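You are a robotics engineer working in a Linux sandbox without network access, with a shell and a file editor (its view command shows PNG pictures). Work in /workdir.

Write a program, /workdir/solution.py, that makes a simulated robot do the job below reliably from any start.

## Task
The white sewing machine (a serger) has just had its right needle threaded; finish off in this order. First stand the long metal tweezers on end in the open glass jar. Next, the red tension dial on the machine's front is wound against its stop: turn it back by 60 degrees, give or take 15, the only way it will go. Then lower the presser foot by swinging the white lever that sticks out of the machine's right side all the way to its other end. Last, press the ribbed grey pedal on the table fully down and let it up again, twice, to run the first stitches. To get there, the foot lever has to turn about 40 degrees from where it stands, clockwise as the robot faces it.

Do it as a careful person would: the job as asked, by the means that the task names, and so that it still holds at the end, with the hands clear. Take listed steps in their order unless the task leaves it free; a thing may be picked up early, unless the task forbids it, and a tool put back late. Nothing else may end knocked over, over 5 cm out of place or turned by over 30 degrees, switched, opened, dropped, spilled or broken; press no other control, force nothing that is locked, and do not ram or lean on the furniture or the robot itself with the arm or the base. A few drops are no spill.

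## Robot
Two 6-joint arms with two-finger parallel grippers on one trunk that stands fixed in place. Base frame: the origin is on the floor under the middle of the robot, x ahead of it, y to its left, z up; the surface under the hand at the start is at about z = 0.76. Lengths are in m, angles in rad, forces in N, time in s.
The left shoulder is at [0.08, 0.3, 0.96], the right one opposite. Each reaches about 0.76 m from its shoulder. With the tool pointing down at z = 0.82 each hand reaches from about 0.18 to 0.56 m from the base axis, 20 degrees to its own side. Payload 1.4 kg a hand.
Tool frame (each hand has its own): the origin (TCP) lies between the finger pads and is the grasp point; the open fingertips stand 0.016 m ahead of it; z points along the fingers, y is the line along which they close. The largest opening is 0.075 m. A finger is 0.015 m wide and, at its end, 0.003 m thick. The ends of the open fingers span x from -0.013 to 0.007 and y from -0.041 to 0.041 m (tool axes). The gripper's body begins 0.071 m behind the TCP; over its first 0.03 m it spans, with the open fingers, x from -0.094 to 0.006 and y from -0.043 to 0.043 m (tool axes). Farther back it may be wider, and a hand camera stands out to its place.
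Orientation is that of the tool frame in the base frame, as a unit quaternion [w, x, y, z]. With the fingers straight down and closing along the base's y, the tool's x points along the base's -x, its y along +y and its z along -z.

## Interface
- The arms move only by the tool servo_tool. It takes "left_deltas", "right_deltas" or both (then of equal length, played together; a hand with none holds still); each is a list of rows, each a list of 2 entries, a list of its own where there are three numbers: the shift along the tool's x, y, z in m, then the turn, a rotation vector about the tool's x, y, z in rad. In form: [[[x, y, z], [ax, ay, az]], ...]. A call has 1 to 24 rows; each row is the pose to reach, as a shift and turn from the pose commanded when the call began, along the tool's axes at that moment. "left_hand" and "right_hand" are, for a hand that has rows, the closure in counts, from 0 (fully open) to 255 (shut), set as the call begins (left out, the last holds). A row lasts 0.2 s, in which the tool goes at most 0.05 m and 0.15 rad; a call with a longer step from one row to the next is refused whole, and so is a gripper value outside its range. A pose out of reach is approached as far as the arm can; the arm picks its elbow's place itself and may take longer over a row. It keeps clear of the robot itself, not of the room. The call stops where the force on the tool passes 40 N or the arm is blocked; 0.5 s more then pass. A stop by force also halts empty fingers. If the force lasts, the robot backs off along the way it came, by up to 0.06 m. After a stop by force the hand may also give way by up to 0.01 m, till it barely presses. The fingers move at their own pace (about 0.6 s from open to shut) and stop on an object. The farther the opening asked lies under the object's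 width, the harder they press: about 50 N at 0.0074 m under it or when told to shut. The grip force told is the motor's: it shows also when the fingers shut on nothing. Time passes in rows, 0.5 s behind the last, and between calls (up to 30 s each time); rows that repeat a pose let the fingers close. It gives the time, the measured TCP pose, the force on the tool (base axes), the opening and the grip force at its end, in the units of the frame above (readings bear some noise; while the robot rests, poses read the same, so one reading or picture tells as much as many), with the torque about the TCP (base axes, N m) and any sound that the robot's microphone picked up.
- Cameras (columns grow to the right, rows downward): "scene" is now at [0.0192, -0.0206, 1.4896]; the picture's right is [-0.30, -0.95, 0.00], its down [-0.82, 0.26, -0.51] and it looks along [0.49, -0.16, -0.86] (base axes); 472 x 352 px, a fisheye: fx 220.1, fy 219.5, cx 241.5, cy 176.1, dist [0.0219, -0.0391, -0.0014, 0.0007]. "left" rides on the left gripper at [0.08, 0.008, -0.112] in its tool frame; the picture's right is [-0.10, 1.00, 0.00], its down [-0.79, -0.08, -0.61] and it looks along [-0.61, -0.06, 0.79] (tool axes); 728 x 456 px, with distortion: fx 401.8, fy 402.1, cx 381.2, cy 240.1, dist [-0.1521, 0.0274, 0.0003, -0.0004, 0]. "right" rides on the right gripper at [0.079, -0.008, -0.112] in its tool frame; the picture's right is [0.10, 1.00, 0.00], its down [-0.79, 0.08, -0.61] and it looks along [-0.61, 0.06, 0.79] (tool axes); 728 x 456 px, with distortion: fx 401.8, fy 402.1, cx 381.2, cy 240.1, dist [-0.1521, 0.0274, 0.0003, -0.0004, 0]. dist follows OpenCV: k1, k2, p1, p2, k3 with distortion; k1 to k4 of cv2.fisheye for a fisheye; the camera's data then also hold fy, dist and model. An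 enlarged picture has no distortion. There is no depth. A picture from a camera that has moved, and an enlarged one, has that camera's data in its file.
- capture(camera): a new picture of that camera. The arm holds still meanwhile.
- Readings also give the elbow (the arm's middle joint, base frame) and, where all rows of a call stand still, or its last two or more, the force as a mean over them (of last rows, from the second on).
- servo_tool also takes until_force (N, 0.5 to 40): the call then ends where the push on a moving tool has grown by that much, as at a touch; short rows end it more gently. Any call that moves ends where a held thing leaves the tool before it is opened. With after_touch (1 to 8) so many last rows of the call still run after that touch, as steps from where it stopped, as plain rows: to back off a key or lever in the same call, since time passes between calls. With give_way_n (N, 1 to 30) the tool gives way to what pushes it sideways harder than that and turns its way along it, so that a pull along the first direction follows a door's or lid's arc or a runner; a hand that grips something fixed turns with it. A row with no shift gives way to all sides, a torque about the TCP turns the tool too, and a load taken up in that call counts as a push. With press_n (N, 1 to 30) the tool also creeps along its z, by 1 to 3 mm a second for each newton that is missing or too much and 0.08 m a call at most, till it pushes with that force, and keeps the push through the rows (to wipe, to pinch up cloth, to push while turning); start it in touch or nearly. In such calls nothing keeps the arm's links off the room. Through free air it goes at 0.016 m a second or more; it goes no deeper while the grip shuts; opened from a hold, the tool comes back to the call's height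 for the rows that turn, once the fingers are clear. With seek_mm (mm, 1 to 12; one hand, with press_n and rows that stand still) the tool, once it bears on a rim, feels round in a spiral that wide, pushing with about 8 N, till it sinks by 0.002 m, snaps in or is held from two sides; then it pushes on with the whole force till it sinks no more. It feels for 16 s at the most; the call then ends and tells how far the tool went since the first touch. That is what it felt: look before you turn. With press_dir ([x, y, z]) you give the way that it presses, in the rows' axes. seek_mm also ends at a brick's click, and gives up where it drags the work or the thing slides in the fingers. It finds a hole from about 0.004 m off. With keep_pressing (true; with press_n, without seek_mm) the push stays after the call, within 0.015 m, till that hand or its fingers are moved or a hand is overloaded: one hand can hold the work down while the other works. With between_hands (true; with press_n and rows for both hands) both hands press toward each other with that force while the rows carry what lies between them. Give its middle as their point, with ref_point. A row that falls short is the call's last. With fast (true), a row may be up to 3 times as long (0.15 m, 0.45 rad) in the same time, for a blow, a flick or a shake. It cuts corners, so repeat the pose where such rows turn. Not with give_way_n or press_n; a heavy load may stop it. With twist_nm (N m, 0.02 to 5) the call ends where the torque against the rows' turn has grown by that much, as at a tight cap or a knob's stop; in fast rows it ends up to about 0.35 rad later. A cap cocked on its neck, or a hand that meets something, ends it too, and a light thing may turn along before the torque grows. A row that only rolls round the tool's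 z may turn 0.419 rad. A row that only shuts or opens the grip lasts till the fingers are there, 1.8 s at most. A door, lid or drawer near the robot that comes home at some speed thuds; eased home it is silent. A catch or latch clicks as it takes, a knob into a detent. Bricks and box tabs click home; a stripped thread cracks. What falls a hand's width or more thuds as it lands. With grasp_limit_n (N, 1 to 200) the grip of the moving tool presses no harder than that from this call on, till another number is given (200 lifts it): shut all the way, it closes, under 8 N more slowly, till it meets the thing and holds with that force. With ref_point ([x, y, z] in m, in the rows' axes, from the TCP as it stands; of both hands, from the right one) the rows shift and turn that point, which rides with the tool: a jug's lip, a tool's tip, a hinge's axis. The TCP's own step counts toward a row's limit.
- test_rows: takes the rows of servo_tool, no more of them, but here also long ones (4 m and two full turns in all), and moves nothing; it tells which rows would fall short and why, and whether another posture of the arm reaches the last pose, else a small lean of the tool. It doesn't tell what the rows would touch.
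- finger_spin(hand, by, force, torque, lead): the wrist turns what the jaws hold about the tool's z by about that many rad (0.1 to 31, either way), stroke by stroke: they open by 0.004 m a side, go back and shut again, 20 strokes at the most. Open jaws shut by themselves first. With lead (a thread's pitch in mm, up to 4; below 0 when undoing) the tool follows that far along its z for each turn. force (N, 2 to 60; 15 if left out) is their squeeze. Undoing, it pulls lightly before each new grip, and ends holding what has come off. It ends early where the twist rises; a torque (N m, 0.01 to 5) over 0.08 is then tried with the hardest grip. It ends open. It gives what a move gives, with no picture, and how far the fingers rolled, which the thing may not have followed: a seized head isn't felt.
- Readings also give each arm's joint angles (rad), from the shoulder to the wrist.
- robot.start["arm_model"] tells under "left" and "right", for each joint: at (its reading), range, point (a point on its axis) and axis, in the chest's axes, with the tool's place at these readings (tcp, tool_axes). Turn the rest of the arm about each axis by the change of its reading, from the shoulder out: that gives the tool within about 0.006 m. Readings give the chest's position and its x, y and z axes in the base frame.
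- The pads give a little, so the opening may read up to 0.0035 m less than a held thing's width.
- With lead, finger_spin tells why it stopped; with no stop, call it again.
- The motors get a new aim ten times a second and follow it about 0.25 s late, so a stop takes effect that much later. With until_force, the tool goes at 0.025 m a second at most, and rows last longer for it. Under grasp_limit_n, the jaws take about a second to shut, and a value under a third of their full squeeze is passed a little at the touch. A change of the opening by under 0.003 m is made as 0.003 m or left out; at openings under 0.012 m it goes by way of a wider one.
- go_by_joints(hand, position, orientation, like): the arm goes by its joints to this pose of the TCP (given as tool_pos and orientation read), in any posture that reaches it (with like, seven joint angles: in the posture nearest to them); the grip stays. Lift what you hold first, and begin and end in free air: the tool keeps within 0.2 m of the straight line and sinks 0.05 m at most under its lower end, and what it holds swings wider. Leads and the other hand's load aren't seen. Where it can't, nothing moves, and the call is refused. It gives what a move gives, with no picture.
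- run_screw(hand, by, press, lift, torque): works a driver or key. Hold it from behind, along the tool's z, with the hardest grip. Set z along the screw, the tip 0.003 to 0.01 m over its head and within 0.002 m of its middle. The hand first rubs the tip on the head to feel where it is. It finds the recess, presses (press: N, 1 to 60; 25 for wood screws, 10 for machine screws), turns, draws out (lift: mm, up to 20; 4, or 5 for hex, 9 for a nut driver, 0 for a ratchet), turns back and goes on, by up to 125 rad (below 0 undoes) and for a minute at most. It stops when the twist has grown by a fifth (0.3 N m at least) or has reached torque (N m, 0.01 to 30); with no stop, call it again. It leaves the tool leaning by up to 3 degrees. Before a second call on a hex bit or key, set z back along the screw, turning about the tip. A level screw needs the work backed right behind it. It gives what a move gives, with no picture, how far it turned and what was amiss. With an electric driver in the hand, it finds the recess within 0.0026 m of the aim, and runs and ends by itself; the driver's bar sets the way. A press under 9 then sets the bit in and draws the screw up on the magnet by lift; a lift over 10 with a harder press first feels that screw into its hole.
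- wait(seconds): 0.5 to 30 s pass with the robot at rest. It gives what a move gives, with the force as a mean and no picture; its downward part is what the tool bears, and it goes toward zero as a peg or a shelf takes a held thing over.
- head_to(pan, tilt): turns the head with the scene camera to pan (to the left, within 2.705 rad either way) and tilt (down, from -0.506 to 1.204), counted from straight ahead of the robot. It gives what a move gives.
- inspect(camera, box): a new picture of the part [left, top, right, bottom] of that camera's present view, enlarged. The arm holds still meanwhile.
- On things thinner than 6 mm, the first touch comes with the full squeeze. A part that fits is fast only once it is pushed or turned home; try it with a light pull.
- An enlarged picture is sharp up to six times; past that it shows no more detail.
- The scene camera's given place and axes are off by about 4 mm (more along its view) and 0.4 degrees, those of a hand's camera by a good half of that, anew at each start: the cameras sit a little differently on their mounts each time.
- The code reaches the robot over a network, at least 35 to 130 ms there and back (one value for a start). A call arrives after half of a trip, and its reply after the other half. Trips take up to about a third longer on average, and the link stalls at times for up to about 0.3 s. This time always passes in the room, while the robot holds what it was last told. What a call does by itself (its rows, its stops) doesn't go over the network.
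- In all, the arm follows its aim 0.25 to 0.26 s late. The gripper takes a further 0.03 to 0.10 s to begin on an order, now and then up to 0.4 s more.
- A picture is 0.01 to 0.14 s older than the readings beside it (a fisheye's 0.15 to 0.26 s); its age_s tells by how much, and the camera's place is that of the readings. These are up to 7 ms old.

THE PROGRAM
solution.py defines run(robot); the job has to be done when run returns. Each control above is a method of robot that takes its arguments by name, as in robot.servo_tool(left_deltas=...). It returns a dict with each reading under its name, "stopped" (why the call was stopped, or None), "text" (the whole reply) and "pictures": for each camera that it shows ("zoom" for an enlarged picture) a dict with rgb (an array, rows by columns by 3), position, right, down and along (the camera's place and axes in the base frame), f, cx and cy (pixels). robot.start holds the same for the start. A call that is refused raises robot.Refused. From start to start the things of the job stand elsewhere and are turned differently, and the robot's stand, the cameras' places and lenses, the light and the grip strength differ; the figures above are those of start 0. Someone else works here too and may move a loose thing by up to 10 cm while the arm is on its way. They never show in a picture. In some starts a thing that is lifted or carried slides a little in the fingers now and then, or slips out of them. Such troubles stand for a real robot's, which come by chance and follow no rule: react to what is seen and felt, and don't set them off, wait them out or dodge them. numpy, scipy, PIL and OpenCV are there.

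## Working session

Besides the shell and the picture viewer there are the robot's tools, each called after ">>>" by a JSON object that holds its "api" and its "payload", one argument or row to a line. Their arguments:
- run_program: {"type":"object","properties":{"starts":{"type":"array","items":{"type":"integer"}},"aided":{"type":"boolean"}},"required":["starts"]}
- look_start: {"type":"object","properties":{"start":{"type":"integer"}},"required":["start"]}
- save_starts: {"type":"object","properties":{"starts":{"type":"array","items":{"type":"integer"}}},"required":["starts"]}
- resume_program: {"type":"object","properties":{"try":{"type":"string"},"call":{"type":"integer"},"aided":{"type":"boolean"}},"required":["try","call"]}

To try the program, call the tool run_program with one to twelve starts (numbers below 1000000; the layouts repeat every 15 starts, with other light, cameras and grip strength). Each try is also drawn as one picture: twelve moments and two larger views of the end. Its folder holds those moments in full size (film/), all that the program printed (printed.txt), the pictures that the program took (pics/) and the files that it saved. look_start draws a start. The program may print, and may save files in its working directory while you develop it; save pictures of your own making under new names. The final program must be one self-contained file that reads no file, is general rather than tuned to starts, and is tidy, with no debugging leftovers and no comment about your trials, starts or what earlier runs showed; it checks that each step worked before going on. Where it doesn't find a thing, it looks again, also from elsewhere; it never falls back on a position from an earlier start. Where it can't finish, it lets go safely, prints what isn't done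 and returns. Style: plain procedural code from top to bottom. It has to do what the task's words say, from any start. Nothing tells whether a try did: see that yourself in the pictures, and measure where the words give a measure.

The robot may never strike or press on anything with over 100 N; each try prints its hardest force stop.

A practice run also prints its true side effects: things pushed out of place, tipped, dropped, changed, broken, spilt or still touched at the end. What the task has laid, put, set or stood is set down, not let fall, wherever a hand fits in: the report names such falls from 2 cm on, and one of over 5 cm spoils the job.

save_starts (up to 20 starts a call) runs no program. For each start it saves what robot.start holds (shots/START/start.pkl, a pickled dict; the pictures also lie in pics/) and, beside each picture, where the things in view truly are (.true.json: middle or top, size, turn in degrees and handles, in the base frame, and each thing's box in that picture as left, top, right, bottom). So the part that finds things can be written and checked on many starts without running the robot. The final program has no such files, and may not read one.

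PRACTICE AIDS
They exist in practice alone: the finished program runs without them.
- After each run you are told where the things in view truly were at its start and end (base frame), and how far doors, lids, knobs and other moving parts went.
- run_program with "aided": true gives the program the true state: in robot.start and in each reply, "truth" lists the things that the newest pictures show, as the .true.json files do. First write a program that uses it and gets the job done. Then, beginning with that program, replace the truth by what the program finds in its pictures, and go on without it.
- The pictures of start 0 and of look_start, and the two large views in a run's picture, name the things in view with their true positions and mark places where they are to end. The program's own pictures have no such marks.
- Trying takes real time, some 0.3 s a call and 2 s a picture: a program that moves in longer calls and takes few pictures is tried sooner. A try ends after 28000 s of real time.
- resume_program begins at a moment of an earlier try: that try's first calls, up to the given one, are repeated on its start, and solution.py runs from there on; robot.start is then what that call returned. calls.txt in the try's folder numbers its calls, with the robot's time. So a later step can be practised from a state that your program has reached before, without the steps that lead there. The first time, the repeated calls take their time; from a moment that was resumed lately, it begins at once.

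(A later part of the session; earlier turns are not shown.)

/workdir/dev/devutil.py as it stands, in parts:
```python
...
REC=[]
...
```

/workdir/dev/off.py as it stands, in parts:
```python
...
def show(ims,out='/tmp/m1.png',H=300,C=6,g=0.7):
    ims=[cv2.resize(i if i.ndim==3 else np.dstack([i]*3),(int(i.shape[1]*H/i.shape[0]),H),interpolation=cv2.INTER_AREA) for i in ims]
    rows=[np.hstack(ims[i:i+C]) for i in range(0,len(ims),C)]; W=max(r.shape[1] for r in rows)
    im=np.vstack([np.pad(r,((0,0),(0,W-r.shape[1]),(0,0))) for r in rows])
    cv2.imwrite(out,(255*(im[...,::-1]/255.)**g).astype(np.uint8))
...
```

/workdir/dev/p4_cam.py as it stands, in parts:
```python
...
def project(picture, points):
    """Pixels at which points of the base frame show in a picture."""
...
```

```bash
cd /workdir; cat dev/p7_find.py dev/p8_tweezers.py
```

```text
# ---------------------------------------------------------------- finding

def raise_arms(robot):
    """Note how the hand cameras are mounted, and raise both arms out of the head camera's way."""
    now.update(robot.start)
    world.clear()
    world["head error"] = np.zeros(3)
    for hand in SIDE:
        arms[hand] = {"error": NO_ERROR, "sightings": [], "first": joints(hand)}
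        tcp, axes = pose(hand)
        picture = robot.start["pictures"][hand]
        arms[hand]["camera"] = (axes.T @ (picture["position"] - tcp), camera_axes(picture) @ axes)
        lifted = joints(hand)
        lifted[1] = RAISED[1]
        follow(robot, hand, np.vstack([joint_line(joints(hand), lifted), joint_line(lifted, RAISED)[1:]]))


def find_machine(robot):
    """Find the row of four dials, which gives the serger's place and axes."""
    first_pan = robot.start["head pan, tilt"][0]
    for distance in (0.62, 0.45, 0.8):
        for pan in first_pan + np.array([0.2, -0.2, 0.6, -0.6, 1.0, -1.0, 1.4, -1.4]):
            point = level(pan) * distance + UP * (TABLE + DIAL_HEIGHT)
            for reach in (0.22, 0.12):
                picture = head_look(robot, point, reach)
                pixels = see_dials(picture)
                if pixels is None:
                    break
                dials = at_height(picture["position"], rays(picture, pixels), TABLE + DIAL_HEIGHT)
                point = dials.mean(axis=0)
            else:
                row = np.polyfit(DIAL_MIDDLES[:, 1], dials, 1)[0]
                world["axes"] = turn_about(2, np.arctan2(-row[0], row[1]))
                world["dial"] = world["dial by head"] = point - world["axes"] @ DIAL_MIDDLES.mean(axis=0)
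                return
    raise RuntimeError("the serger's dials aren't to be seen")


def sight_dials(robot, hand):
    """Look at the dials with a hand's camera, and fit the arm's error to all its sightings so far."""
    arm = arms[hand]
    picture = hand_look(robot, hand, at_machine(DIAL_MIDDLES.mean(axis=0)), 0.1)
    pixels = see_dials(picture)
    if pixels is None:
        return
    arm["sightings"].append((joints(hand), rays(picture, pixels) @ pose(hand)[1]))
    qs, ways = (np.array(column) for column in zip(*arm["sightings"]))
    first_place = arm_places(hand, arm["first"], NO_ERROR)[4]

    def misfit(guess):
        error, shift = guess[:12], np.r_[guess[12:], 0.0]
        tcps, axes = arm_places(hand, qs, error)[4:]
        dials = world["dial by head"] + shift + DIAL_MIDDLES @ world["axes"].T
        aside = np.cross((dials - tcps[:, None]) @ axes - arm["camera"][0], ways)
        common = aside.mean(axis=1, keepdims=True)
        return np.r_[common.ravel() / 0.0015, (aside - common).ravel() / 0.0003, error / ERROR_SPREAD,
                     shift / 0.008, (arm_places(hand, arm["first"], error)[4] - first_place) / 0.003]

    fit = least_squares(misfit, np.zeros(14), loss="soft_l1", f_scale=2, x_scale=0.01).x
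    arm["error"] = fit[:12]
    world["dial"] = world["dial by head"] + np.r_[fit[12:], 0.0]


def ready(robot, hand):
    """Put the other arm away, and learn this one's error by looking at the dials from very different postures."""
    rest(robot, OTHER[hand])
    if len(arms[hand]["sightings"]) >= SIGHTINGS:
        return
    set_opening(robot, hand, 0.075)
    toward = world["axes"] @ unit([-1, 0, 0.35])
    choices = view_choices(hand, at_machine(DIAL_MIDDLES.mean(axis=0)), toward, 0.24, 0.5)
    visited = [joints(hand)]
    for _ in range(min(2 * SIGHTINGS, len(choices))):
        q = choices[np.argmax(np.linalg.norm(choices[:, None] - visited, axis=-1).min(axis=1))]
        visited.append(q)
        if free_way(hand, joints(hand), q, TOOL_BALLS) is not None:
            travel(robot, hand, q, within=0.025)
            sight_dials(robot, hand)
        if len(arms[hand]["sightings"]) >= SIGHTINGS:
            return
    raise RuntimeError(f"the {hand} hand's camera doesn't see the dials")


def table_places(spacing):
    """Places all over the table in front of the serger."""
    across = np.arange(-0.33, 0.3, spacing)
    return [at_machine([x, y, -DIAL_HEIGHT]) for x in np.arange(-0.38, -0.1, spacing) for y in across]


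def find(robot, name, see):
    """Look for a thing on the table: with the head, then with the hands. Gives what `see` tells of it."""
    places = ([world["last " + name]] if "last " + name in world else []) + table_places(0.2)
    hints = []
    for place in places:
        score, place, *more = see(head_look(robot, place, 0.18), place, 0.2)
        if score > HINT:
            score, place, *more = see(head_look(robot, place, 0.12), place, 0.13)
            log('find',name,round(score,2),place)
            hints.append((score, place))
        if score > SURE:
            world["last " + name] = place
            return place, *more
    if "taken" in world:
        raise RuntimeError(f"the {name} can't be seen past the hand")
    for place in [place for _, place in sorted(hints, key=lambda hint: -hint[0])] + table_places(0.13):
        hand = "left" if place[1] > 0 else "right"
        ready(robot, hand)
        set_opening(robot, hand, 0.075)
        for _ in range(2):
            picture = look_from_above(robot, hand, place, 0.15, joints(hand))
            score, place, *more = see(picture, place, 0.2) if picture else (0, place)
            log('hand find',name,round(score,2),place)
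            if score > SURE:
                world["last " + name] = place
                return place, *more
            if score < HINT:
                break
    raise RuntimeError(f"the {name} can't be found")


# ---------------------------------------------------------------- the tweezers

def find_jar(robot):
    world["jar"] = find(robot, "jar", see_jar)[0] - world["head error"]


def take_tweezers(robot):
    """Find and pick up the tweezers. Gives the hand, and their free end and its direction in its axes."""
    find_jar(robot)
    middle, to_tips = find(robot, "tweezers", see_tweezers); log('tw found',middle,tr('tweezers','centre'))
    hand, grip = plan_pick(middle, to_tips, SIDE)
    ready(robot, hand)
    set_opening(robot, hand, 0.075)

    picture = look_from_above(robot, hand, world["jar"], 0.07, joints(hand))
    score, jar = see_jar(picture, world["jar"], 0.07) if picture else (0, None)
    log('jar',world['jar'],'by hand',score,jar,tr('button jar','centre'))
    if score > HINT and np.linalg.norm(world["last jar"] - jar) < 0.022:
        world["jar"], world["head error"] = jar, world["last jar"] - jar

    picture = look_from_above(robot, hand, middle, 0.12, joints_for(hand, *pick_poses(middle, to_tips, grip)[0][0]))
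    if picture:
        score, middle, to_tips = see_tweezers(picture, middle, 0.13); log('tw by hand',round(score,2),middle,np.degrees(np.arctan2(to_tips[1],to_tips[0])),tr('tweezers','centre'),tr('tweezers','yaw')); keep('above',picture)
        if score < SURE:
            raise RuntimeError("the tweezers aren't where they were")
        hand, grip = plan_pick(middle, to_tips, [hand])
    set_opening(robot, hand, 0.04)
    travel(robot, hand, joints_for(hand, *pick_poses(middle, to_tips, grip)[0][0]))
    for _ in range(3):
        (high, low, (down, axes), out), held = pick_poses(middle, to_tips, grip)
        settle(robot, hand, *low, within=0.003)
        planned = middle
        angles = np.arctan2(to_tips[1], to_tips[0]) + np.radians(np.arange(-6, 7, 2))
        picture = hand_view(robot, hand); keep('low',picture)
        score, middle, to_tips = see_tweezers(picture, middle, 0.1, [grip[0]], angles); log('tw low',round(score,2),middle,np.degrees(np.arctan2(to_tips[1],to_tips[0])),tr('tweezers','centre'))
        if score < HINT or np.linalg.norm(middle - planned) > 0.025:
            raise RuntimeError("the tweezers aren't where they were")
        if np.linalg.norm(middle - planned) < 0.005:
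            break

    push_home(robot, hand, [(down + UP * rise, axes) for rise in np.arange(0.024, -0.015, -0.001)], 15, lead=6)
    log('down',pose(hand)[0]-down,force(hand))
    world["taken"] = (hand, high, out)
    set_opening(robot, hand, 0.0); log('shut',pose(hand)[0]-down,now[hand+'_finger_gap'])
    settle(robot, hand, *out, within=0.004, step=0.008)
    settle(robot, hand, *high, within=0.01)
    rep(hand,held,'lifted',hand_view(robot,hand))
    return hand, held


def look_at_jar(robot):
    """The head's close view of the jar and the air above it, or None if the jar is no longer there."""
    picture = head_look(robot, world["jar"] + UP * 0.05, 0.12)
    score, jar = see_jar(picture, world["jar"], 0.1); log('jar seen',round(score,2),(jar-world['head error']-world['jar'])*1000)
    return picture if score > HINT and np.linalg.norm(jar - world["head error"] - world["jar"]) < 0.008 else None


def see_held(picture, empty, hand, held):
    """How the tweezers now sit in the fingers: their free end and its direction, in the tool's axes."""
    tip, along = held
    tcp, axes = pose(hand)
    tcp = tcp + world["head error"]
    gripped = tip - along * (TWEEZERS_LENGTH - GRIP_FROM_END)
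    plane = axes @ np.column_stack([along, unit(UP - along * along[2])])
    score, start, way = see_strip(picture, empty, tcp + axes @ gripped, plane, (0.035, 0.11), 0.015,
                                  np.radians(np.arange(-46, 100, 2)))
    if score < SURE:
        raise RuntimeError("the tweezers aren't in the fingers")
    along = axes.T @ way
    aside = axes.T @ (start - tcp) - gripped
    log('held',round(score,2),aside*1000,along)
    return gripped + aside - along * (aside @ along) + along * (TWEEZERS_LENGTH - GRIP_FROM_END), along


def aim_at_jar(robot, hand, as_taken):
    """Bring the held tweezers' free end into the jar's mouth. Gives the pose at its floor and the empty jar's picture."""
    held = as_taken
    for _ in range(8):
        manner = plan_place(hand, held)[1]; log('place',manner)
        if manner is None:
            raise RuntimeError("the jar is out of reach")
        beside, over = place_poses(held, *manner)[:2]
        load = [[*(held[0] - held[1] * back), 0.008] for back in (0, 0.03, 0.06, 0.09)]
        travel(robot, hand, joints_for(hand, *beside), load)
        empty = look_at_jar(robot)
        if empty:
            settle(robot, hand, *over, within=0.003, step=0.015)
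        picture = empty and look_at_jar(robot)
        if not picture:
            find_jar(robot)
            continue
        rep(hand,held,'over',picture,empty)
        planned, held = held, see_held(picture, empty, hand, as_taken)
        if np.linalg.norm(held[0] - planned[0]) > 0.012:
            continue
        _, over, mouth, floor = place_poses(held, *manner)
        settle(robot, hand, *over, within=0.003, step=0.01)
        settle(robot, hand, *mouth, within=0.003, step=0.01)
        picture = look_at_jar(robot); rep(hand,held,'mouth',picture,empty)
        if picture and np.linalg.norm(see_held(picture, empty, hand, as_taken)[0] - held[0]) < 0.018:
            return floor, empty
        settle(robot, hand, *over, within=0.005, step=0.01)
    raise RuntimeError("the tweezers can't be brought into the jar's mouth")


def put_in_jar(robot, hand, held):
    """Lower the held tweezers into the jar until they stand on its floor, and let go."""
    (tcp, axes), empty = aim_at_jar(robot, hand, held)
    way = unit(tcp - pose(hand)[0])
    course = [(tcp + way * depth, axes) for depth in np.arange(-0.025, 0.02, 0.001)]
    settle(robot, hand, *course[0], within=0.004, step=0.008)
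    reached = push_home(robot, hand, course, 8, lead=5)
    log('floor at',reached-25); rep(hand,held,'floor',head_look(robot, world["jar"] + UP * 0.05, 0.12),empty)
    set_opening(robot, hand, 0.03); log(extra(now))
    del world["taken"]
    withdraw(robot, hand)
    picture = look_at_jar(robot); rep(hand,held,'end',picture,empty)
    if not picture or see_strip(picture, empty, world["jar"] + world["head error"], np.eye(3), (-0.033, 0.033), 0.022,
                                np.radians(np.arange(0, 180, 3)))[0] < SURE:
        raise RuntimeError("the tweezers aren't seen in the jar")
    world["jar filled"] = True


def stand_tweezers(robot):
    put_in_jar(robot, *take_tweezers(robot))
```

```bash
cd /workdir; cat dev/p9_controls.py dev/devutil.py dev/off.py dev/build.sh dev/edit.py
```

```text
# ---------------------------------------------------------------- the dial, the lever and the pedal

def choose(ways):
    """Of the ways (hand, manner, poses) to do something, the roomiest: its hand, ready to go, and its manner."""
    def worth(way):
        room = pose_room(way[0], way[2], HAND_BALLS[1:])
        return room + 0.3 * (room > 0.3 and len(arms[way[0]]["sightings"]) > 0)

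    best = max(ways, key=worth)
    if worth(best) <= 0:
        raise RuntimeError("it is out of reach")
    return best[:2]


def dial_pose(camera_side, roll, gap):
    """The pose with the TCP `gap` before the red dial's face, the fingers over and under it but for a roll."""
    axes = world["axes"] @ turn_about(0, roll) @ [[0, 0, 1], [camera_side, 0, 0], [0, camera_side, 0]]
    return at_machine([-gap, 0, 0]), axes


def read_dial(robot, hand, camera_side):
    for roll in (0.0, 0.25, -0.25):
        settle(robot, hand, *dial_pose(camera_side, roll, 0.035), within=0.003)
        angle = see_pointer(hand_look(robot, hand, world["dial"], 0.03))
        if angle is not None:
            return angle
    raise RuntimeError("the red dial's mark isn't to be seen")


def turn_dial(robot):
    """Turn the red dial away from its stop in short bites, till its mark shows the angle asked for."""
    hand, side = choose([(hand, side, [dial_pose(side, roll, gap) for roll in (-0.3, 0.3) for gap in (0.005, 0.07)])
                         for side in (-1, 1) for hand in SIDE])
    ready(robot, hand)
    travel(robot, hand, joints_for(hand, *dial_pose(side, 0.0, 0.07)))
    set_opening(robot, hand, 0.034)
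    angle = read_dial(robot, hand, side)
    goal = world.setdefault("dial goal", angle - np.sign(angle) * DIAL_TURN)
    log('dial',hand,side,np.degrees(angle),tr('red tension dial'))
    for _ in range(7):
        if abs(goal - angle) < np.radians(5):
            break
        bite = np.clip(goal - angle, -0.58, 0.58)
        for gap in (0.022, 0.005):
            settle(robot, hand, *dial_pose(side, -bite / 2, gap), within=0.0015, step=0.005)
        log('at dial',(pose(hand)[0]-world['dial'])@world['axes'],force(hand))
        set_opening(robot, hand, 0.0)
        log('grip',now[hand+'_finger_gap'],(pose(hand)[0]-world['dial'])@world['axes'],force(hand))
        if now[hand + "_finger_gap"] > DIAL_RADIUS:
            tcp, axes = pose(hand)
            move(robot, hand, tcp, axes @ turn_about(2, bite))
            log('turned',np.degrees(bite),np.degrees(turn_between(axes,pose(hand)[1])),now[hand+'_finger_gap'],force(hand),now[hand+'_wrist_torque'],extra(now))
        set_opening(robot, hand, 0.03)
        tcp, axes = pose(hand)
        move(robot, hand, tcp - 0.03 * axes[:, 2], axes, step=0.008)
        angle = read_dial(robot, hand, side)
        log('read',np.degrees(angle),tr('red tension dial'))
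    settle(robot, hand, *dial_pose(side, 0.0, 0.07), within=0.01)
    if abs(goal - angle) > np.radians(10):
        raise RuntimeError(f"the dial's mark is {np.degrees(abs(goal - angle)):.0f} degrees from where it should be")


def lever_pose(manner, angle, over=0.0, back=0.0):
    """The pose in which the side of the shut fingers lies on the lever's thumb plate, or `over` it."""
    yaw, pitch = manner
    lever = turn_about(0, -angle)
    axes = world["axes"] @ turn_about(2, yaw) @ turn_about(1, pitch) @ lever @ [[0, 0, 1], [1, 0, 0], [0, 1, 0]]
    place = at_machine(LEVER_PIVOT + lever @ [-0.006, -LEVER_OUT + 0.002, LEVER_TOP + 0.005 + over])
    return place - back * axes[:, 2], axes


def lower_foot(robot):
    """Press the lever's thumb plate down along its arc to the stop."""
    manners = np.radians([[20, 15], [35, 15], [10, 15], [20, 30], [10, 30]])
    hand, manner = choose([(hand, manner, [lever_pose(manner, LEVER_UP, 0.02, 0.07), lever_pose(manner, LEVER_UP, 0.02),
                                           lever_pose(manner, LEVER_DOWN)]) for manner in manners for hand in SIDE])
    log('lever',hand,np.degrees(manner))
    ready(robot, hand)
    travel(robot, hand, joints_for(hand, *lever_pose(manner, LEVER_UP, 0.02, 0.07)), within=0.004)
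    set_opening(robot, hand, 0.0)
    settle(robot, hand, *lever_pose(manner, LEVER_UP, 0.02), within=0.003, step=0.01)
    settle(robot, hand, *lever_pose(manner, LEVER_UP, 0.008), within=0.003, step=0.01)
    angles = np.arange(LEVER_UP + 0.16, LEVER_DOWN - 0.26, -0.02)
    angle = angles[push_home(robot, hand, [lever_pose(manner, angle) for angle in angles], np.sum(angles > LEVER_DOWN + 0.3))]
    log('lever at',np.degrees(angle))
    settle(robot, hand, *lever_pose(manner, LEVER_DOWN, 0.03), within=0.008)
    settle(robot, hand, *lever_pose(manner, LEVER_DOWN, 0.03, 0.07), within=0.01)
    if not LEVER_DOWN - 0.2 < angle < LEVER_DOWN + 0.3:
        raise RuntimeError("the fingers didn't come to rest on the lever at its lower end")


def pedal_pose(manner, over):
    """The pose in which the shut fingertips are `over` the raised end of the pedal."""
    heading, tilt = manner
    middle, slope = world["pedal"]
    axes = turn_about(2, heading) @ turn_about(1, np.pi - tilt)
    return middle + slope @ [0.04, 0, 0] + UP * over - FINGERTIP * axes[:, 2], axes


def press_pedal(robot):
    """Press the pedal to its stop and let it up again, twice."""
    for hand in SIDE:
        rest(robot, hand)
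    world["pedal"] = find(robot, "pedal", see_pedal)
    manners = list(product(np.radians([0, -45, 45, -90, 90]), (0.0, 0.2, 0.4)))
    hand, manner = choose([(hand, manner, [pedal_pose(manner, over) for over in (0.1, -0.025)])
                           for manner in manners for hand in SIDE])
    log('pedal',hand,manner)
    ready(robot, hand)
    travel(robot, hand, joints_for(hand, *pedal_pose(manner, 0.1)))
    overs = np.arange(0.015, -0.042, -0.001)
    while world.setdefault("presses", 0) < 2:
        set_opening(robot, hand, 0.075)
        picture = hand_view(robot, hand); keep('pedal',picture)
        score, *pedal = see_pedal(picture, world["pedal"][0], 0.1); log('pedal by hand',round(score,2),pedal[0],world['pedal'][0],tr('pedal','centre'))
        if score < HINT or np.linalg.norm(pedal[0] - world["pedal"][0]) > 0.03:
            raise RuntimeError("the pedal isn't where it was")
        set_opening(robot, hand, 0.0)
        settle(robot, hand, *pedal_pose(manner, overs[0]), within=0.003, step=0.015)
        over = overs[push_home(robot, hand, [pedal_pose(manner, over) for over in overs], np.sum(overs > -0.014))]
        log('pedal at',over)
        settle(robot, hand, *pedal_pose(manner, 0.1), within=0.008, step=0.01)
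        if not -0.038 < over < -0.014:
            raise RuntimeError("the fingers didn't come to rest on the pedal at its stop")
        world["presses"] += 1


# ---------------------------------------------------------------- the job

def withdraw(robot, hand):
    """Draw the hand back and up from what it was at, and put the arm away."""
    if np.abs(joints(hand) - RAISED).max() > 0.15:
        tcp, axes = pose(hand)
        for back, rise in ((0.06, 0.05), (0.06, 0.0), (0.0, 0.06)):
            clear = (tcp - back * axes[:, 2] + rise * UP, axes)
            if pose_room(hand, [clear]) > 0:
                settle(robot, hand, *clear, within=0.01)
                break
        rest(robot, hand)


def let_go(robot):
    """Lay down what a hand may still hold where it was taken, and put both arms away."""
    if "taken" in world:
        hand, high, (out, axes) = world["taken"]
        tcp, turned = pose(hand)
        if np.linalg.norm((tcp - out)[:2]) > 0.04:
            settle(robot, hand, np.r_[tcp[:2], max(tcp[2], TABLE + JAR_HEIGHT + TWEEZERS_LENGTH)], turned, within=0.01)
            travel(robot, hand, joints_for(hand, *high))
        settle(robot, hand, out - UP * 0.008, axes, within=0.004)
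        set_opening(robot, hand, 0.04)
        del world["taken"]
    for hand in SIDE:
        withdraw(robot, hand)


def get_bearings(robot):
    find_machine(robot)
    world["pedal"] = find(robot, "pedal", see_pedal)


def run(robot):
    steps = [("find the serger and its pedal", get_bearings, 2),
             ("stand the tweezers in the jar", stand_tweezers, 7),
             ("turn the red dial back", turn_dial, 3),
             ("lower the presser foot", lower_foot, 3),
             ("press the pedal twice", press_pedal, 4)]
    try:
        raise_arms(robot)
        while steps:
            name, step, tries = steps[0]
            try:
                step(robot)
                steps.pop(0)
            except (RuntimeError, robot.Refused) as trouble:
                print(f"Trouble at the step '{name}': {trouble}."); log('TROUBLE',trouble,extra(now),tr('tweezers','centre'),tr('button jar','centre'))
                let_go(robot)
                if tries == 1:
                    break
                steps[0] = (name, step, tries - 1)
        let_go(robot)
    except (RuntimeError, robot.Refused) as trouble:
        print(f"The arms can't be put away: {trouble}.")
    if steps:
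        print("Not done: " + "; ".join(name for name, _, _ in steps) + ".")
import json,pickle
LOG=[]
np.set_printoptions(precision=4,suppress=True,linewidth=200)
def log(*a): LOG.append(f"{now.get('time',0):.0f}s "+' '.join(str(x) for x in a)); open('log.txt','w').write('\n'.join(LOG)+'\n')
def things(r):
    t=r.get('truth',[]); t=t['things'] if isinstance(t,dict) else t
    return {x['name']:x for x in t}
def extra(r): return [l for l in r['text'].split('\n') if not l.startswith(('left','right','chest','head','time'))]
def set_truth(T):
    a=np.array(T['pedal']['axis']); yaw=np.round(np.arctan2(-a[0],a[1])/(np.pi/4))*np.pi/4
    M=turn_about(2,yaw); o=np.array(T['pedal']['pivot'])-M@[0.38,-0.25,0.778]
    world.update(axes=M,dial=o+M@[0.584,-0.022,1.026],pedal=(np.array(T['pedal']['centre'])+[0,0,.005],M@turn_about(1,-0.21)),jar=np.r_[T['button jar']['centre'][:2],0.858])
def true_tweezers(T):
    u=level(np.radians(T['tweezers']['yaw'])); return np.array(T['tweezers']['centre'])-u*0.075,u
def tr(name,key='now'): return things(now).get(name,{}).get(key)
REC=[]
def true_line():
    t=things(now)
    if 'tweezer leg' not in t or 'tweezers' not in t: return None
    c=np.array(t['tweezers']['centre']); pv=np.array(t['tweezer leg']['pivot']); return c,unit(c-pv)
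def keep(name,picture): REC.append(dict(name=name,picture=picture,truth=things(now),world=dict(world))); pickle.dump(REC,open('REC.pkl','wb'))
def rep(hand,held,name,picture=None,empty=None):
    tcp,axes=pose(hand); L=true_line(); s=''
    if L:
        c,u=L; u=u*np.sign(u@axes@held[1]); s=f"tip err tool {(axes.T@(c+u*.075-tcp)-held[0])*1000} dir {axes.T@u} tip-jar {(c+u*.075-np.array(tr('button jar','centre') or [0,0,0]))*1000}"
    log(name,now[hand+'_finger_gap'],s)
    if picture:
        REC.append(dict(name=name,hand=hand,pose=(tcp,axes),held=held,picture=picture,empty=empty,line=L,world=dict(world),jar=tr('button jar','centre'))); pickle.dump(REC,open('REC.pkl','wb'))
# offline loader: exec the parts
import sys,json,pickle,glob; sys.path.insert(0,'/workdir/dev')
for f in sorted(glob.glob('/workdir/dev/p[0-9]*.py')): exec(compile(open(f).read(),f,'exec'))
from lib0 import loadpic, room_of
np.set_printoptions(precision=3,suppress=True,linewidth=200)
def start_truth(s): return {t['name']:t for t in json.load(open(f'/workdir/shots/{s%15}/pics/000_scene.true.json'))['things']}
def room(s): return room_of(start_truth(s))
def show(ims,out='/tmp/m1.png',H=300,C=6,g=0.7):
    ims=[cv2.resize(i if i.ndim==3 else np.dstack([i]*3),(int(i.shape[1]*H/i.shape[0]),H),interpolation=cv2.INTER_AREA) for i in ims]
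    rows=[np.hstack(ims[i:i+C]) for i in range(0,len(ims),C)]; W=max(r.shape[1] for r in rows)
    im=np.vstack([np.pad(r,((0,0),(0,W-r.shape[1]),(0,0))) for r in rows])
    cv2.imwrite(out,(255*(im[...,::-1]/255.)**g).astype(np.uint8))
def init(s):
    st=pickle.load(open(f'/workdir/shots/{s%15}/start.pkl','rb')); now.update(st); world.clear()
    for hand in SIDE:
        arms[hand] = {"error": NO_ERROR, "sightings": [], "first": joints(hand)}
        tcp, axes = pose(hand); picture = st["pictures"][hand]
        arms[hand]["camera"] = (axes.T @ (picture["position"] - tcp), camera_axes(picture) @ axes)
        now[hand+'_joint angles']=np.insert(RAISED,2,0)
    M,o=room(s); T=start_truth(s)
    world.update(axes=M,dial=o+M@[0.584,-0.022,1.026],pedal=(np.array(T['pedal']['centre'])+[0,0,.005],M@turn_about(1,-0.21)))
    if 'button jar' in T: world['jar']=np.r_[T['button jar']['centre'][:2],0.858]
    return st
cd /workdir/dev; cat p[0-9]_*.py devutil.py $1 > ../solution.py
def sub(f,old,new):
    s=open(f).read(); assert s.count(old)>=1,(f,old); open(f,'w').write(s.replace(old,new))
def between(f,a,b,new):
    s=open(f).read(); i=s.index(a); j=s.index(b,i) if b else len(s); open(f,'w').write(s[:i]+new+s[j:])
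```

```bash
cd /workdir; cut -c1-230 runs/014_start19/log.txt; cat runs/014_start19/printed.txt | head
```

```text
33s find pedal 0.86 [ 0.1223 -0.5537  0.803 ]
45s find jar 0.85 [ 0.2562 -0.2541  0.858 ]
56s find tweezers 0.38 [-0.0916 -0.604   0.767 ]
69s find tweezers 0.41 [ 0.0443 -0.4482  0.764 ]
100s find tweezers 0.37 [-0.0918 -0.6007  0.767 ]
114s find tweezers 0.43 [ 0.0456 -0.4481  0.764 ]
184s hand find tweezers 0.64 [ 0.0344 -0.4833  0.767 ]
184s tw found [ 0.0344 -0.4833  0.767 ] [0.037, -0.486, 0.764]
184s [(0.35, 'right', (1, 1, 0.05)), (0.18, 'right', (1, 1, -0.08))]
196s jar [ 0.2562 -0.2541  0.858 ] by hand 0.4629826545715332 [ 0.2634 -0.2493  0.858 ] [0.267, -0.251, 0.809]
204s tw by hand 0.68 [ 0.04   -0.4857  0.767 ] 74.0 [0.037, -0.486, 0.764] 72.0
204s [(0.43, 'right', (1, 1, 0.05)), (0.23, 'right', (1, 1, -0.08))]
214s tw low 0.94 [ 0.04   -0.4825  0.767 ] 75.0 [0.037, -0.486, 0.764]
216s push 6 [-0.0677  2.5049 -0.3457] [0.1 0.5 0.2] [0.2 1.9 1. ] []
217s push 12 [-0.4202 -1.2265  0.1727] [ 0.  -0.1  0.1] [-0.9 -0.9  1.6] []
218s push 17 [ 0.2965 -0.8418  0.2142] [-0.  -0.2 -0. ] [-0.5 -0.2  1.2] []
219s push 24 [ 0.0763 -0.0185  0.374 ] [-0.  -0.2 -0. ] [-0.3  0.5  0.9] []
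220s push 30 [ 0.3553  0.2754 -0.225 ] [-0.  -0.1 -0. ] [-0.4  0.5  1.9] []
222s push 33 [-0.5517 -0.4204 -0.1345] [-0.1 -0.1  0.2] [1.1 2.3 7.9] []
223s push 33 [ 0.3263 -0.5566 -0.4616] [ 0.1  0.3 -0.1] [ 0.2  3.  10.1] []
224s push 34 [ 0.3584 -0.4366  0.1352] [-0.1 -0.  -0.1] [-2.1  0.6 14.1] []
226s down [ 0.0006 -0.0005 -0.0089] [-1.1 -0.8  3.5]
228s shut [ 0.0007 -0.0005 -0.0089] 0.002
233s lifted 0.002 tip err tool [-1.2007 10.674  -7.0188] dir [0.9978 0.037  0.0556] tip-jar [-203.9775 -187.6303   84.1511]
233s place (np.float64(1.3089969389957472), np.float64(0.3490658503988659), 0.07)
243s jar seen 0.83 [ 0.  -0.8  0. ]
248s jar seen 0.83 [ 0.  -0.8  0. ]
248s over 0.002 tip err tool [-5.9177  5.1576  1.3264] dir [0.997  0.0665 0.0386] tip-jar [-6.4883  6.8746 89.9216]
248s strip 0.96
248s held 0.96 [ 4.7938 -0.      4.2449] [0.9988 0.     0.05  ]
254s jar seen 0.77 [ 0.  -0.8  0. ]
254s mouth 0.002 tip err tool [-4.6759  6.2309 -5.07  ] dir [0.9976 0.064  0.0247] tip-jar [-8.4307  0.8524 36.2724]
254s strip 0.97
254s held 0.97 [-11.1862  -0.       3.4452] [ 0.9988 -0.      0.05  ]
258s push 7 [-1.5981 -0.0978  0.2433] [-0.3 -0.   0.5] [-2.2  4.6 -0.5] []
259s push 10 [ 1.0838 -0.4033  0.2035] [-0.2 -0.   0.1] [0.1 0.6 1.5] []
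260s push 17 [ 0.794  -0.7899 -0.0665] [ 0.4  0.  -0.2] [1.  0.5 0.4] []
261s push 20 [ 0.2412 -0.4462  0.1063] [ 0.3  0.1 -0. ] [0.5 0.9 0.5] []
263s push 26 [-0.7674  0.9485 -0.325 ] [-0.5  0.1  0.3] [-0.8  2.1  1.1] []
264s push 31 [ 0.5382 -1.9768  0.7392] [ 0.2  0.1 -0.3] [ 0.2 -0.4  1.3] []
265s push 35 [ 0.4941  0.039  -0.076 ] [ 0.4  0.  -0.4] [ 0.5 -1.   1.7] []
266s push 36 [ 1.3562  0.7468 -0.1221] [-0.  -1.2  0.1] [0.4 2.8 3.5] []
268s push 36 [ 1.4942  0.1317 -0.5491] [ 0.5 -1.6  0.5] [0.  2.5 5. ] []
270s floor at 11
272s floor 0.002 tip err tool [-6.6675  6.072  -6.5575] dir [ 0.9988  0.0486 -0.0112] tip-jar [-16.4307 -24.1476 -43.7276]
274s []
281s jar seen 0.81 [ 0.  -0.8  0. ]
281s end 0.03 
281s strip 0.98
290s dial right -1 -60.49999999999999 -60.0
297s at dial [-0.0044  0.0001 -0.0012] [-2.7  0.4  1.1]
298s grip 0.016 [-0.004   0.0012  0.0029] [-2.5  2.3  0.3]
300s turned 33.231552117587746 [ 0.6235  0.0809 32.1002] 0.016 [ 1.   1.8 -0.1] [-0.01, 0.11, -0.14] []
305s read -29.000000000000004 -28.8
310s at dial [-0.005   0.0011 -0.0003] [ 2.2  1.2 -4.1]
312s grip 0.016 [-0.0047  0.0016  0.0025] [-2.7  1.2  0. ]
313s turned 28.500000000000007 [ 0.3273  0.2433 28.0128] 0.016 [0.8 0.2 0.3] [-0.22, -0.18, 0.09] ['heard: click']
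318s read 0.0 -1.1
320s lever right [35. 15.]
334s push 6 [-1.0696 -0.1292  1.1762] [-0.9  0.3  3.1] [-2.1  7.   1.2] []
335s push 14 [-0.5916 -0.178   1.2298] [-0.3 -0.1  0.7] [-0.4  2.4  1.4] []
336s push 22 [ 0.1814 -1.1353  0.9063] [-0.  -0.2  0.5] [-0.5  2.3  3.6] []
338s push 32 [-0.0391 -2.0644  0.9552] [ 0.2 -0.3 -1.2] [-0.2  1.6  2.7] []
339s push 38 [ 0.013  -2.9169  0.9116] [-0.6  0.   2.9] [0.  3.2 2.3] []
340s push 43 [ 0.0558 -3.6354  0.7262] [-0.4 -0.2  3.8] [0.5 0.3 3.8] []
341s push 45 [-0.0626 -3.4226  0.9428] [-1.3  0.1  6.7] [0.5 2.5 6.7] []
342s push 45 [-0.6908 -3.8967  0.7695] [-1.5 -0.2  8.4] [ 1.2 -1.8  5.2] []
344s push 45 [-1.2583 -4.0932  0.7887] [-1.4  0.   9.2] [2.3 0.1 7.8] []
346s lever at -6.398876839680963
359s find pedal 0.86 [ 0.1223 -0.5537  0.803 ]
359s pedal right (np.float64(0.0), 0.2)
366s pedal by hand 0.53 [ 0.1256 -0.5605  0.803 ] [ 0.1223 -0.5537  0.803 ] [0.136, -0.56, 0.797]
373s push 3 [ 2.5158 -4.5558 -0.4328] [ 0.8 -0.4 -0.4] [-0.6  1.4  1.1] []
375s push 13 [ 0.3794 -0.0093  0.4493] [ 0.3  0.  -0.1] [-0.2  0.5  2.2] []
376s push 21 [-0.0108  0.2941 -0.3679] [-0.1  0.1  0. ] [ 1.3 -2.4  2.1] []
377s push 25 [ 0.5918 -0.8444  0.1029] [ 0.1  0.  -0. ] [-0.3  0.5  6.6] []
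378s push 28 [ 1.3157 -1.3994 -0.1927] [ 0.5 -0.3 -0.1] [0.6 0.6 9.7] []
380s push 33 [ 1.6005 -1.8954 -0.0958] [ 0.7 -0.5 -0.1] [ 0.5  2.  13.2] []
381s push 39 [ 2.2977 -2.8723  0.4116] [ 0.3 -0.6  0.1] [ 0.2  3.6 14.9] ['heard: click']
382s push 43 [ 2.3106 -3.3291 -0.3284] [ 0.7 -0.6  0. ] [ 0.6  2.6 18.5] []
383s push 44 [ 2.1678 -2.8889 -0.0884] [ 0.6 -0.6  0. ] [ 0.8  4.6 25.5] []
384s push 48 [ 1.2563 -0.2005  0.2139] [ 0.1 -0.4  0.1] [ 1.9  3.9 30.8] []
386s push 48 [ 0.9727 -0.0483 -0.4665] [ 0.1 -0.1  0.1] [ 2.7  5.8 35.4] []
387s pedal at -0.03300000000000004
394s pedal by hand 0.51 [ 0.1271 -0.5604  0.803 ] [ 0.1223 -0.5537  0.803 ] [0.136, -0.56, 0.797]
400s push 9 [ 0.0425 -0.357   0.3875] [-0.1  0.1 -0.1] [0.5 0.  2.3] ['stops so far: 1, the hardest at 40 N']
401s push 19 [-0.5504  0.3814 -0.3874] [ 0.  -0.2  0. ] [0.4 2.  2. ] ['stops so far: 1, the hardest at 40 N']
402s push 25 [ 0.8529 -0.1774  0.1339] [-0.2 -0.  -0. ] [-0.1  1.3  3.1] ['stops so far: 1, the hardest at 40 N']
403s push 27 [ 1.2923 -1.3425 -0.3255] [ 0.3 -0.2  0.1] [-0.1  1.8  9.2] ['stops so far: 1, the hardest at 40 N']
404s push 32 [ 0.9966 -2.0291  0.4357] [ 0.6 -0.5  0.2] [ 1.   0.2 11. ] ['stops so far: 1, the hardest at 40 N']
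406s push 37 [ 1.7956 -3.5826  0.1514] [ 1.  -0.6  0. ] [ 0.5  5.  14.3] ['heard: click', 'stops so far: 1, the hardest at 40 N']
407s push 41 [ 2.1671 -4.0548 -0.2996] [ 0.8 -0.5  0.1] [ 1.6  1.9 17.9] ['stops so far: 1, the hardest at 40 N']
408s push 44 [ 2.6308 -3.1682  0.2344] [ 0.8 -0.3 -0.2] [ 1.5  2.9 22.7] ['stops so far: 1, the hardest at 40 N']
409s push 46 [ 1.5772 -1.145  -0.1701] [ 0.4 -0.1 -0.1] [ 3.3  2.2 28.5] ['stops so far: 1, the hardest at 40 N']
410s push 48 [ 1.2219 -0.0249 -0.4241] [ 0.1  0.  -0.1] [ 3.5  4.1 34. ] ['stops so far: 1, the hardest at 40 N']
412s pedal at -0.03300000000000004
```

```bash
cd /workdir; cut -c1-200 runs/014_start21/log.txt | grep -v push | head -90; ls runs/014_start21 runs/014_start21/film
```

```text
32s find pedal 0.96 [ 0.5473 -0.348   0.803 ]
43s find jar 0.85 [0.3143 0.0651 0.858 ]
63s find tweezers 0.81 [ 0.354  -0.2029  0.767 ]
63s tw found [ 0.354  -0.2029  0.767 ] [0.348, -0.201, 0.764]
63s [(0.99, 'right', (1, -1, 0.35)), (0.66, 'right', (-1, 1, -0.08)), (0.53, 'right', (-1, 1, 0.05)), (0.01, 'right', (-1, 1, 0.25))]
127s jar [0.3143 0.0651 0.858 ] by hand 0.4881868064403534 [0.3111 0.0539 0.858 ] [0.311, 0.059, 0.809]
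133s tw by hand 0.89 [ 0.3452 -0.2093  0.767 ] 35.50000000000001 [0.348, -0.201, 0.764] 37.0
133s [(0.66, 'right', (-1, 1, -0.08)), (0.54, 'right', (1, -1, 0.35)), (0.53, 'right', (-1, 1, 0.05))]
144s tw low 0.83 [ 0.3404 -0.2061  0.767 ] 35.00000000000001 [0.348, -0.201, 0.764]
147s tw low 0.87 [ 0.3404 -0.2069  0.767 ] 36.000000000000014 [0.348, -0.201, 0.764]
157s down [-0.003   0.0001  0.0014] [-0.4  0.1 -0.6]
159s shut [-0.003   0.0001  0.0018] 0.0011
164s lifted 0.0011 tip err tool [-9.2534 -0.8963  3.0069] dir [ 0.9967 -0.0113 -0.08  ] tip-jar [ -22.9522 -301.7016   78.    ]
164s place (np.float64(1.3089969389957472), np.float64(0.17453292519943295), -0.07)
171s jar seen 0.85 [0. 0. 0.]
176s jar seen 0.85 [0. 0. 0.]
176s over 0.0011 tip err tool [-13.6158  -5.367    1.7443] dir [ 0.9956 -0.0189 -0.0917] tip-jar [ 6.6975 -1.8151 97.3193]
176s strip 1.0
176s held 1.0 [-6.7    -0.     -8.4917] [ 0.9968  0.     -0.0799]
183s jar seen 0.8 [0. 0. 0.]
183s mouth 0.0011 tip err tool [-12.8162  -7.1308  12.7978] dir [ 0.9969 -0.0271 -0.0745] tip-jar [10.8452  7.2972 41.0926]
183s strip 0.98
183s held 0.98 [-12.6009   0.      -7.0154] [ 0.9968 -0.     -0.0799]
201s floor at 15
204s floor 0.0011 tip err tool [-14.3008  -5.8613   5.9772] dir [ 0.9966 -0.0149 -0.0815] tip-jar [  8.8597  -0.403  -44.1193]
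206s []
214s jar seen 0.85 [0. 0. 0.]
214s end 0.03 
214s strip 0.49
214s TROUBLE the tweezers aren't seen in the jar ['5.68 times; it has an f, cx and cy of its own'] [0.306, 0.062, 0.83] [0.311, 0.059, 0.809]
219s find jar 0.84 [0.3143 0.0651 0.858 ]
255s find tweezers 0.32 [0.2784 0.0305 0.767 ]
269s find tweezers 0.32 [0.2811 0.0313 0.767 ]
290s find tweezers 0.39 [ 0.5877 -0.2483  0.767 ]
318s hand find tweezers 0.31 [ 0.4877 -0.2851  0.764 ]
325s hand find tweezers 0.3 [ 0.4869 -0.2851  0.764 ]
391s hand find tweezers 0.32 [0.3435 0.0801 0.767 ]
399s hand find tweezers 0.33 [0.4979 0.1905 0.767 ]
408s hand find tweezers 0.3 [0.164  0.1329 0.764 ]
417s hand find tweezers 0.38 [0.1672 0.2513 0.764 ]
435s hand find tweezers 0.24 [ 0.4361 -0.3095  0.767 ]
445s hand find tweezers 0.34 [ 0.4211 -0.1691  0.767 ]
453s hand find tweezers 0.6 [ 0.5475 -0.2459  0.764 ]
453s tw found [ 0.5475 -0.2459  0.764 ] [0.306, 0.062, 0.83]
453s TROUBLE the tweezers can't be brought to the jar from where they lie ['1.03 times; it has an f, cx and cy of its own'] [0.306, 0.062, 0.83] [0.311, 0.059, 0.809]
468s find jar 0.85 [0.3143 0.0651 0.858 ]
479s find tweezers 0.43 [ 0.5955 -0.2451  0.764 ]
517s find tweezers 0.32 [0.2758 0.0329 0.767 ]
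538s find tweezers 0.42 [ 0.592 -0.245  0.764]
565s hand find tweezers 0.47 [ 0.5947 -0.2467  0.764 ]
573s hand find tweezers 0.44 [ 0.5955 -0.2483  0.767 ]
583s hand find tweezers 0.43 [ 0.5944 -0.2458  0.767 ]
591s hand find tweezers 0.42 [ 0.596  -0.2466  0.767 ]
608s hand find tweezers 0.3 [0.3246 0.0745 0.767 ]
616s hand find tweezers 0.3 [0.3254 0.0753 0.767 ]
634s hand find tweezers 0.3 [ 0.434  -0.3255  0.767 ]
642s hand find tweezers 0.29 [ 0.5348 -0.2751  0.767 ]
651s hand find tweezers 0.38 [ 0.3958 -0.1643  0.767 ]
659s hand find tweezers 0.26 [ 0.4958 -0.1987  0.767 ]
669s hand find tweezers 0.52 [ 0.2033 -0.0575  0.767 ]
678s hand find tweezers 0.41 [0.1569 0.0369 0.764 ]
687s hand find tweezers 0.33 [0.3299 0.0933 0.764 ]
696s hand find tweezers 0.31 [0.3403 0.0445 0.764 ]
714s hand find tweezers 0.31 [0.3333 0.0697 0.767 ]
722s hand find tweezers 0.29 [0.3253 0.0761 0.767 ]
739s hand find tweezers 0.34 [ 0.46   -0.3977  0.767 ]
748s hand find tweezers 0.31 [ 0.4688 -0.4001  0.767 ]
758s hand find tweezers 0.33 [ 0.4818 -0.2597  0.764 ]
764s hand find tweezers 0.3 [ 0.481  -0.2861  0.764 ]
773s hand find tweezers 0.35 [ 0.4789 -0.2865  0.764 ]
781s hand find tweezers 0.29 [ 0.5253 -0.2449  0.767 ]
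791s hand find tweezers 0.45 [0.5863 0.0315 0.767 ]
800s hand find tweezers 0.53 [0.6463 0.0907 0.764 ]
818s hand find tweezers 0.32 [0.3657 0.0279 0.767 ]
827s hand find tweezers 0.3 [0.3953 0.1623 0.767 ]
844s hand find tweezers 0.28 [ 0.486  -0.4507  0.764 ]
854s hand find tweezers 0.39 [ 0.5254 -0.4407  0.767 ]
862s hand find tweezers 0.31 [ 0.491  -0.4279  0.764 ]
872s hand find tweezers 0.31 [ 0.4681 -0.3099  0.764 ]
881s hand find tweezers 0.35 [ 0.4145 -0.4059  0.767 ]
892s hand find tweezers 0.31 [ 0.5275 -0.0839  0.764 ]
900s hand find tweezers 0.35 [ 0.5803 -0.2639  0.767 ]
918s hand find tweezers 0.25 [0.4973 0.0749 0.767 ]
918s TROUBLE the tweezers can't be found ['1.09 times; it has an f, cx and cy of its own'] [0.306, 0.062, 0.83] [0.311, 0.059, 0.809]
935s find jar 0.85 [0.3143 0.0651 0.858 ]
946s find tweezers 0.39 [ 0.5955 -0.2451  0.764 ]
976s find tweezers 0.3 [0.3763 0.0313 0.767 ]
990s find tweezers 0.32 [0.279  0.0313 0.767 ]
1012s find tweezers 0.39 [ 0.5952 -0.245   0.764 ]
1038s hand find tweezers 0.42 [ 0.5947 -0.2459  0.767 ]
runs/014_start21:
REC.pkl
calls.txt
film
film.png
log.txt
pics
printed.txt
solution.py

runs/014_start21/film:
00_0s.png
01_544s.png
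02_1017s.png
03_1398s.png
04_1485s.png
05_1751s.png
06_1796s.png
07_2160s.png
08_2201s.png
09_2222s.png
10_2244s.png
11_2564s.png
```

```bash
cd /workdir; cat > /tmp/a.py <<'E'
exec(open('/workdir/dev/off.py').read())
def log(*a): print(*a)
ims=[]
for r in sorted(glob.glob('/workdir/runs/01[24]_start*')):
    R=pickle.load(open(r+'/REC.pkl','rb'))
    for e in R:
        if e['name']=='end':
            p=e['picture']; w=e['world']
            c=project(p,w['jar']).astype(int)
            def crop(p): 
                a=p['rgb']; h=130
                return np.pad(a,((h,h),(h,h),(0,0)))[c[1]:c[1]+2*h,c[0]:c[0]+2*h]
            ims+= [crop(p)]+([crop(e['empty'])] if e.get('empty') else [])
            print(r,p['rgb'].shape)
show(ims,H=360,C=4)
E
python3 /tmp/a.py; for s in 20 43; do grep -A28 'pedal right\|pedal left' runs/014_start$s/log.txt | cut -c1-150 | head -16; done
```

```text
/workdir/runs/012_start18 (472, 472, 3)
/workdir/runs/012_start24 (472, 472, 3)
/workdir/runs/012_start4 (472, 472, 3)
/workdir/runs/014_start19 (472, 472, 3)
/workdir/runs/014_start20 (472, 472, 3)
/workdir/runs/014_start21 (472, 472, 3)
/workdir/runs/014_start43 (472, 472, 3)
317s pedal left (np.float64(-0.7853981633974483), 0.2)
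327s pedal by hand 0.88 [0.491  0.1348 0.803 ] [0.4845 0.1359 0.803 ] [0.489, 0.136, 0.797]
333s push 9 [0.3115 0.203  0.2702] [ 0.1  0.1 -0.1] [-2.7 -0.1  2.3] []
334s push 14 [1.0225 0.0419 0.1587] [-0.  -0.1 -0.1] [-2.1  0.7  3.5] []
335s push 16 [ 1.0614 -0.6178  0.4732] [-0.2 -0.2 -0. ] [ 1.3 -1.   6.3] []
336s push 21 [ 1.4504  0.5412 -0.0049] [-0.7 -0.4  0. ] [ 4.3 -1.7  7.4] []
338s push 23 [0.7796 0.8066 0.4867] [-0.6 -0.1  0. ] [0.5 0.6 9.6] []
339s push 25 [ 1.7955  1.4984 -0.3425] [-0.8 -0.4 -0. ] [-3.3  1.5 10. ] []
340s push 30 [1.7837 1.5509 0.3073] [-0.6 -0.1 -0.1] [-5.1  1.5 12.1] ['heard: click']
341s push 34 [2.4174 0.5879 0.3364] [-0.6 -0.1  0.3] [-6.9  2.3 15.2] []
342s push 37 [ 2.1233  1.8015 -0.4571] [-0.5 -0.4  0.1] [-1.3  1.1 16.9] []
344s push 38 [2.1203 0.7514 0.1271] [-0.4 -0.4  0.1] [-3.4  2.2 18.4] []
345s push 39 [1.7217 0.8861 0.0438] [-0.6 -0.7  0.1] [-0.6  1.5 22.2] []
346s push 39 [ 1.6496  0.9115 -0.2379] [-0.4 -0.3  0.1] [-4.7  2.7 25.2] []
348s pedal at -0.024000000000000035
356s pedal by hand 0.88 [0.4917 0.1341 0.803 ] [0.4845 0.1359 0.803 ] [0.489, 0.136, 0.797]
248s pedal left (np.float64(0.0), 0.4)
256s pedal by hand 0.39 [0.55   0.1805 0.803 ] [0.5232 0.1702 0.803 ] [0.525, 0.171, 0.797]
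262s push 9 [ 0.2408 -0.3491  0.3586] [ 0.   0.  -0.1] [ 0.  -0.2  1.1] []
263s push 11 [ 0.5853 -0.093  -0.4575] [-0.1 -0.  -0.2] [ 2.8 -0.9  5.8] []
264s push 16 [0.7845 0.5294 0.1739] [-0.2 -0.4 -0.2] [ 1.4 -1.   7.4] []
265s push 18 [1.5908 0.5174 0.1847] [-0.2 -0.8 -0.2] [-0.3 -0.2  9.3] []
266s push 21 [1.1597 0.7439 0.2755] [-0.1 -0.9  0.2] [-3.7  0.2 10.9] []
268s push 24 [1.8374 0.6768 0.3524] [-0.1 -0.9  0.3] [-4.4  0.7 11.1] []
269s push 27 [ 1.9341  0.5589 -0.406 ] [-0.2 -0.5  0.2] [-5.4  1.5 13.7] ['heard: click']
270s push 31 [ 2.4788  1.4378 -0.2939] [-0.3 -0.4  0.1] [-4.5  1.2 15.8] []
271s push 34 [ 2.4422 -0.2437 -0.044 ] [ 0.  -0.5  0.2] [-3.5  2.9 18.8] []
272s push 34 [ 2.9137  0.5291 -0.1521] [ 0.  -0.8 -0.1] [-2.8  0.6 21.8] []
273s push 36 [ 2.0332 -0.2903  0.2277] [ 0.1 -0.8  0. ] [-11.3   3.9  23.9] []
274s push 36 [ 2.2645 -0.3408  0.2824] [ 0.1 -0.8  0. ] [-6.8  2.2 27.2] []
276s push 39 [ 1.3701 -0.2397  0.4449] [ 0.  -0.5 -0.1] [-7.3  2.2 30.3] []
277s push 41 [ 0.9713 -0.1589 -0.2944] [-0.  -0.2 -0.1] [-7.   1.5 32.4] []
```

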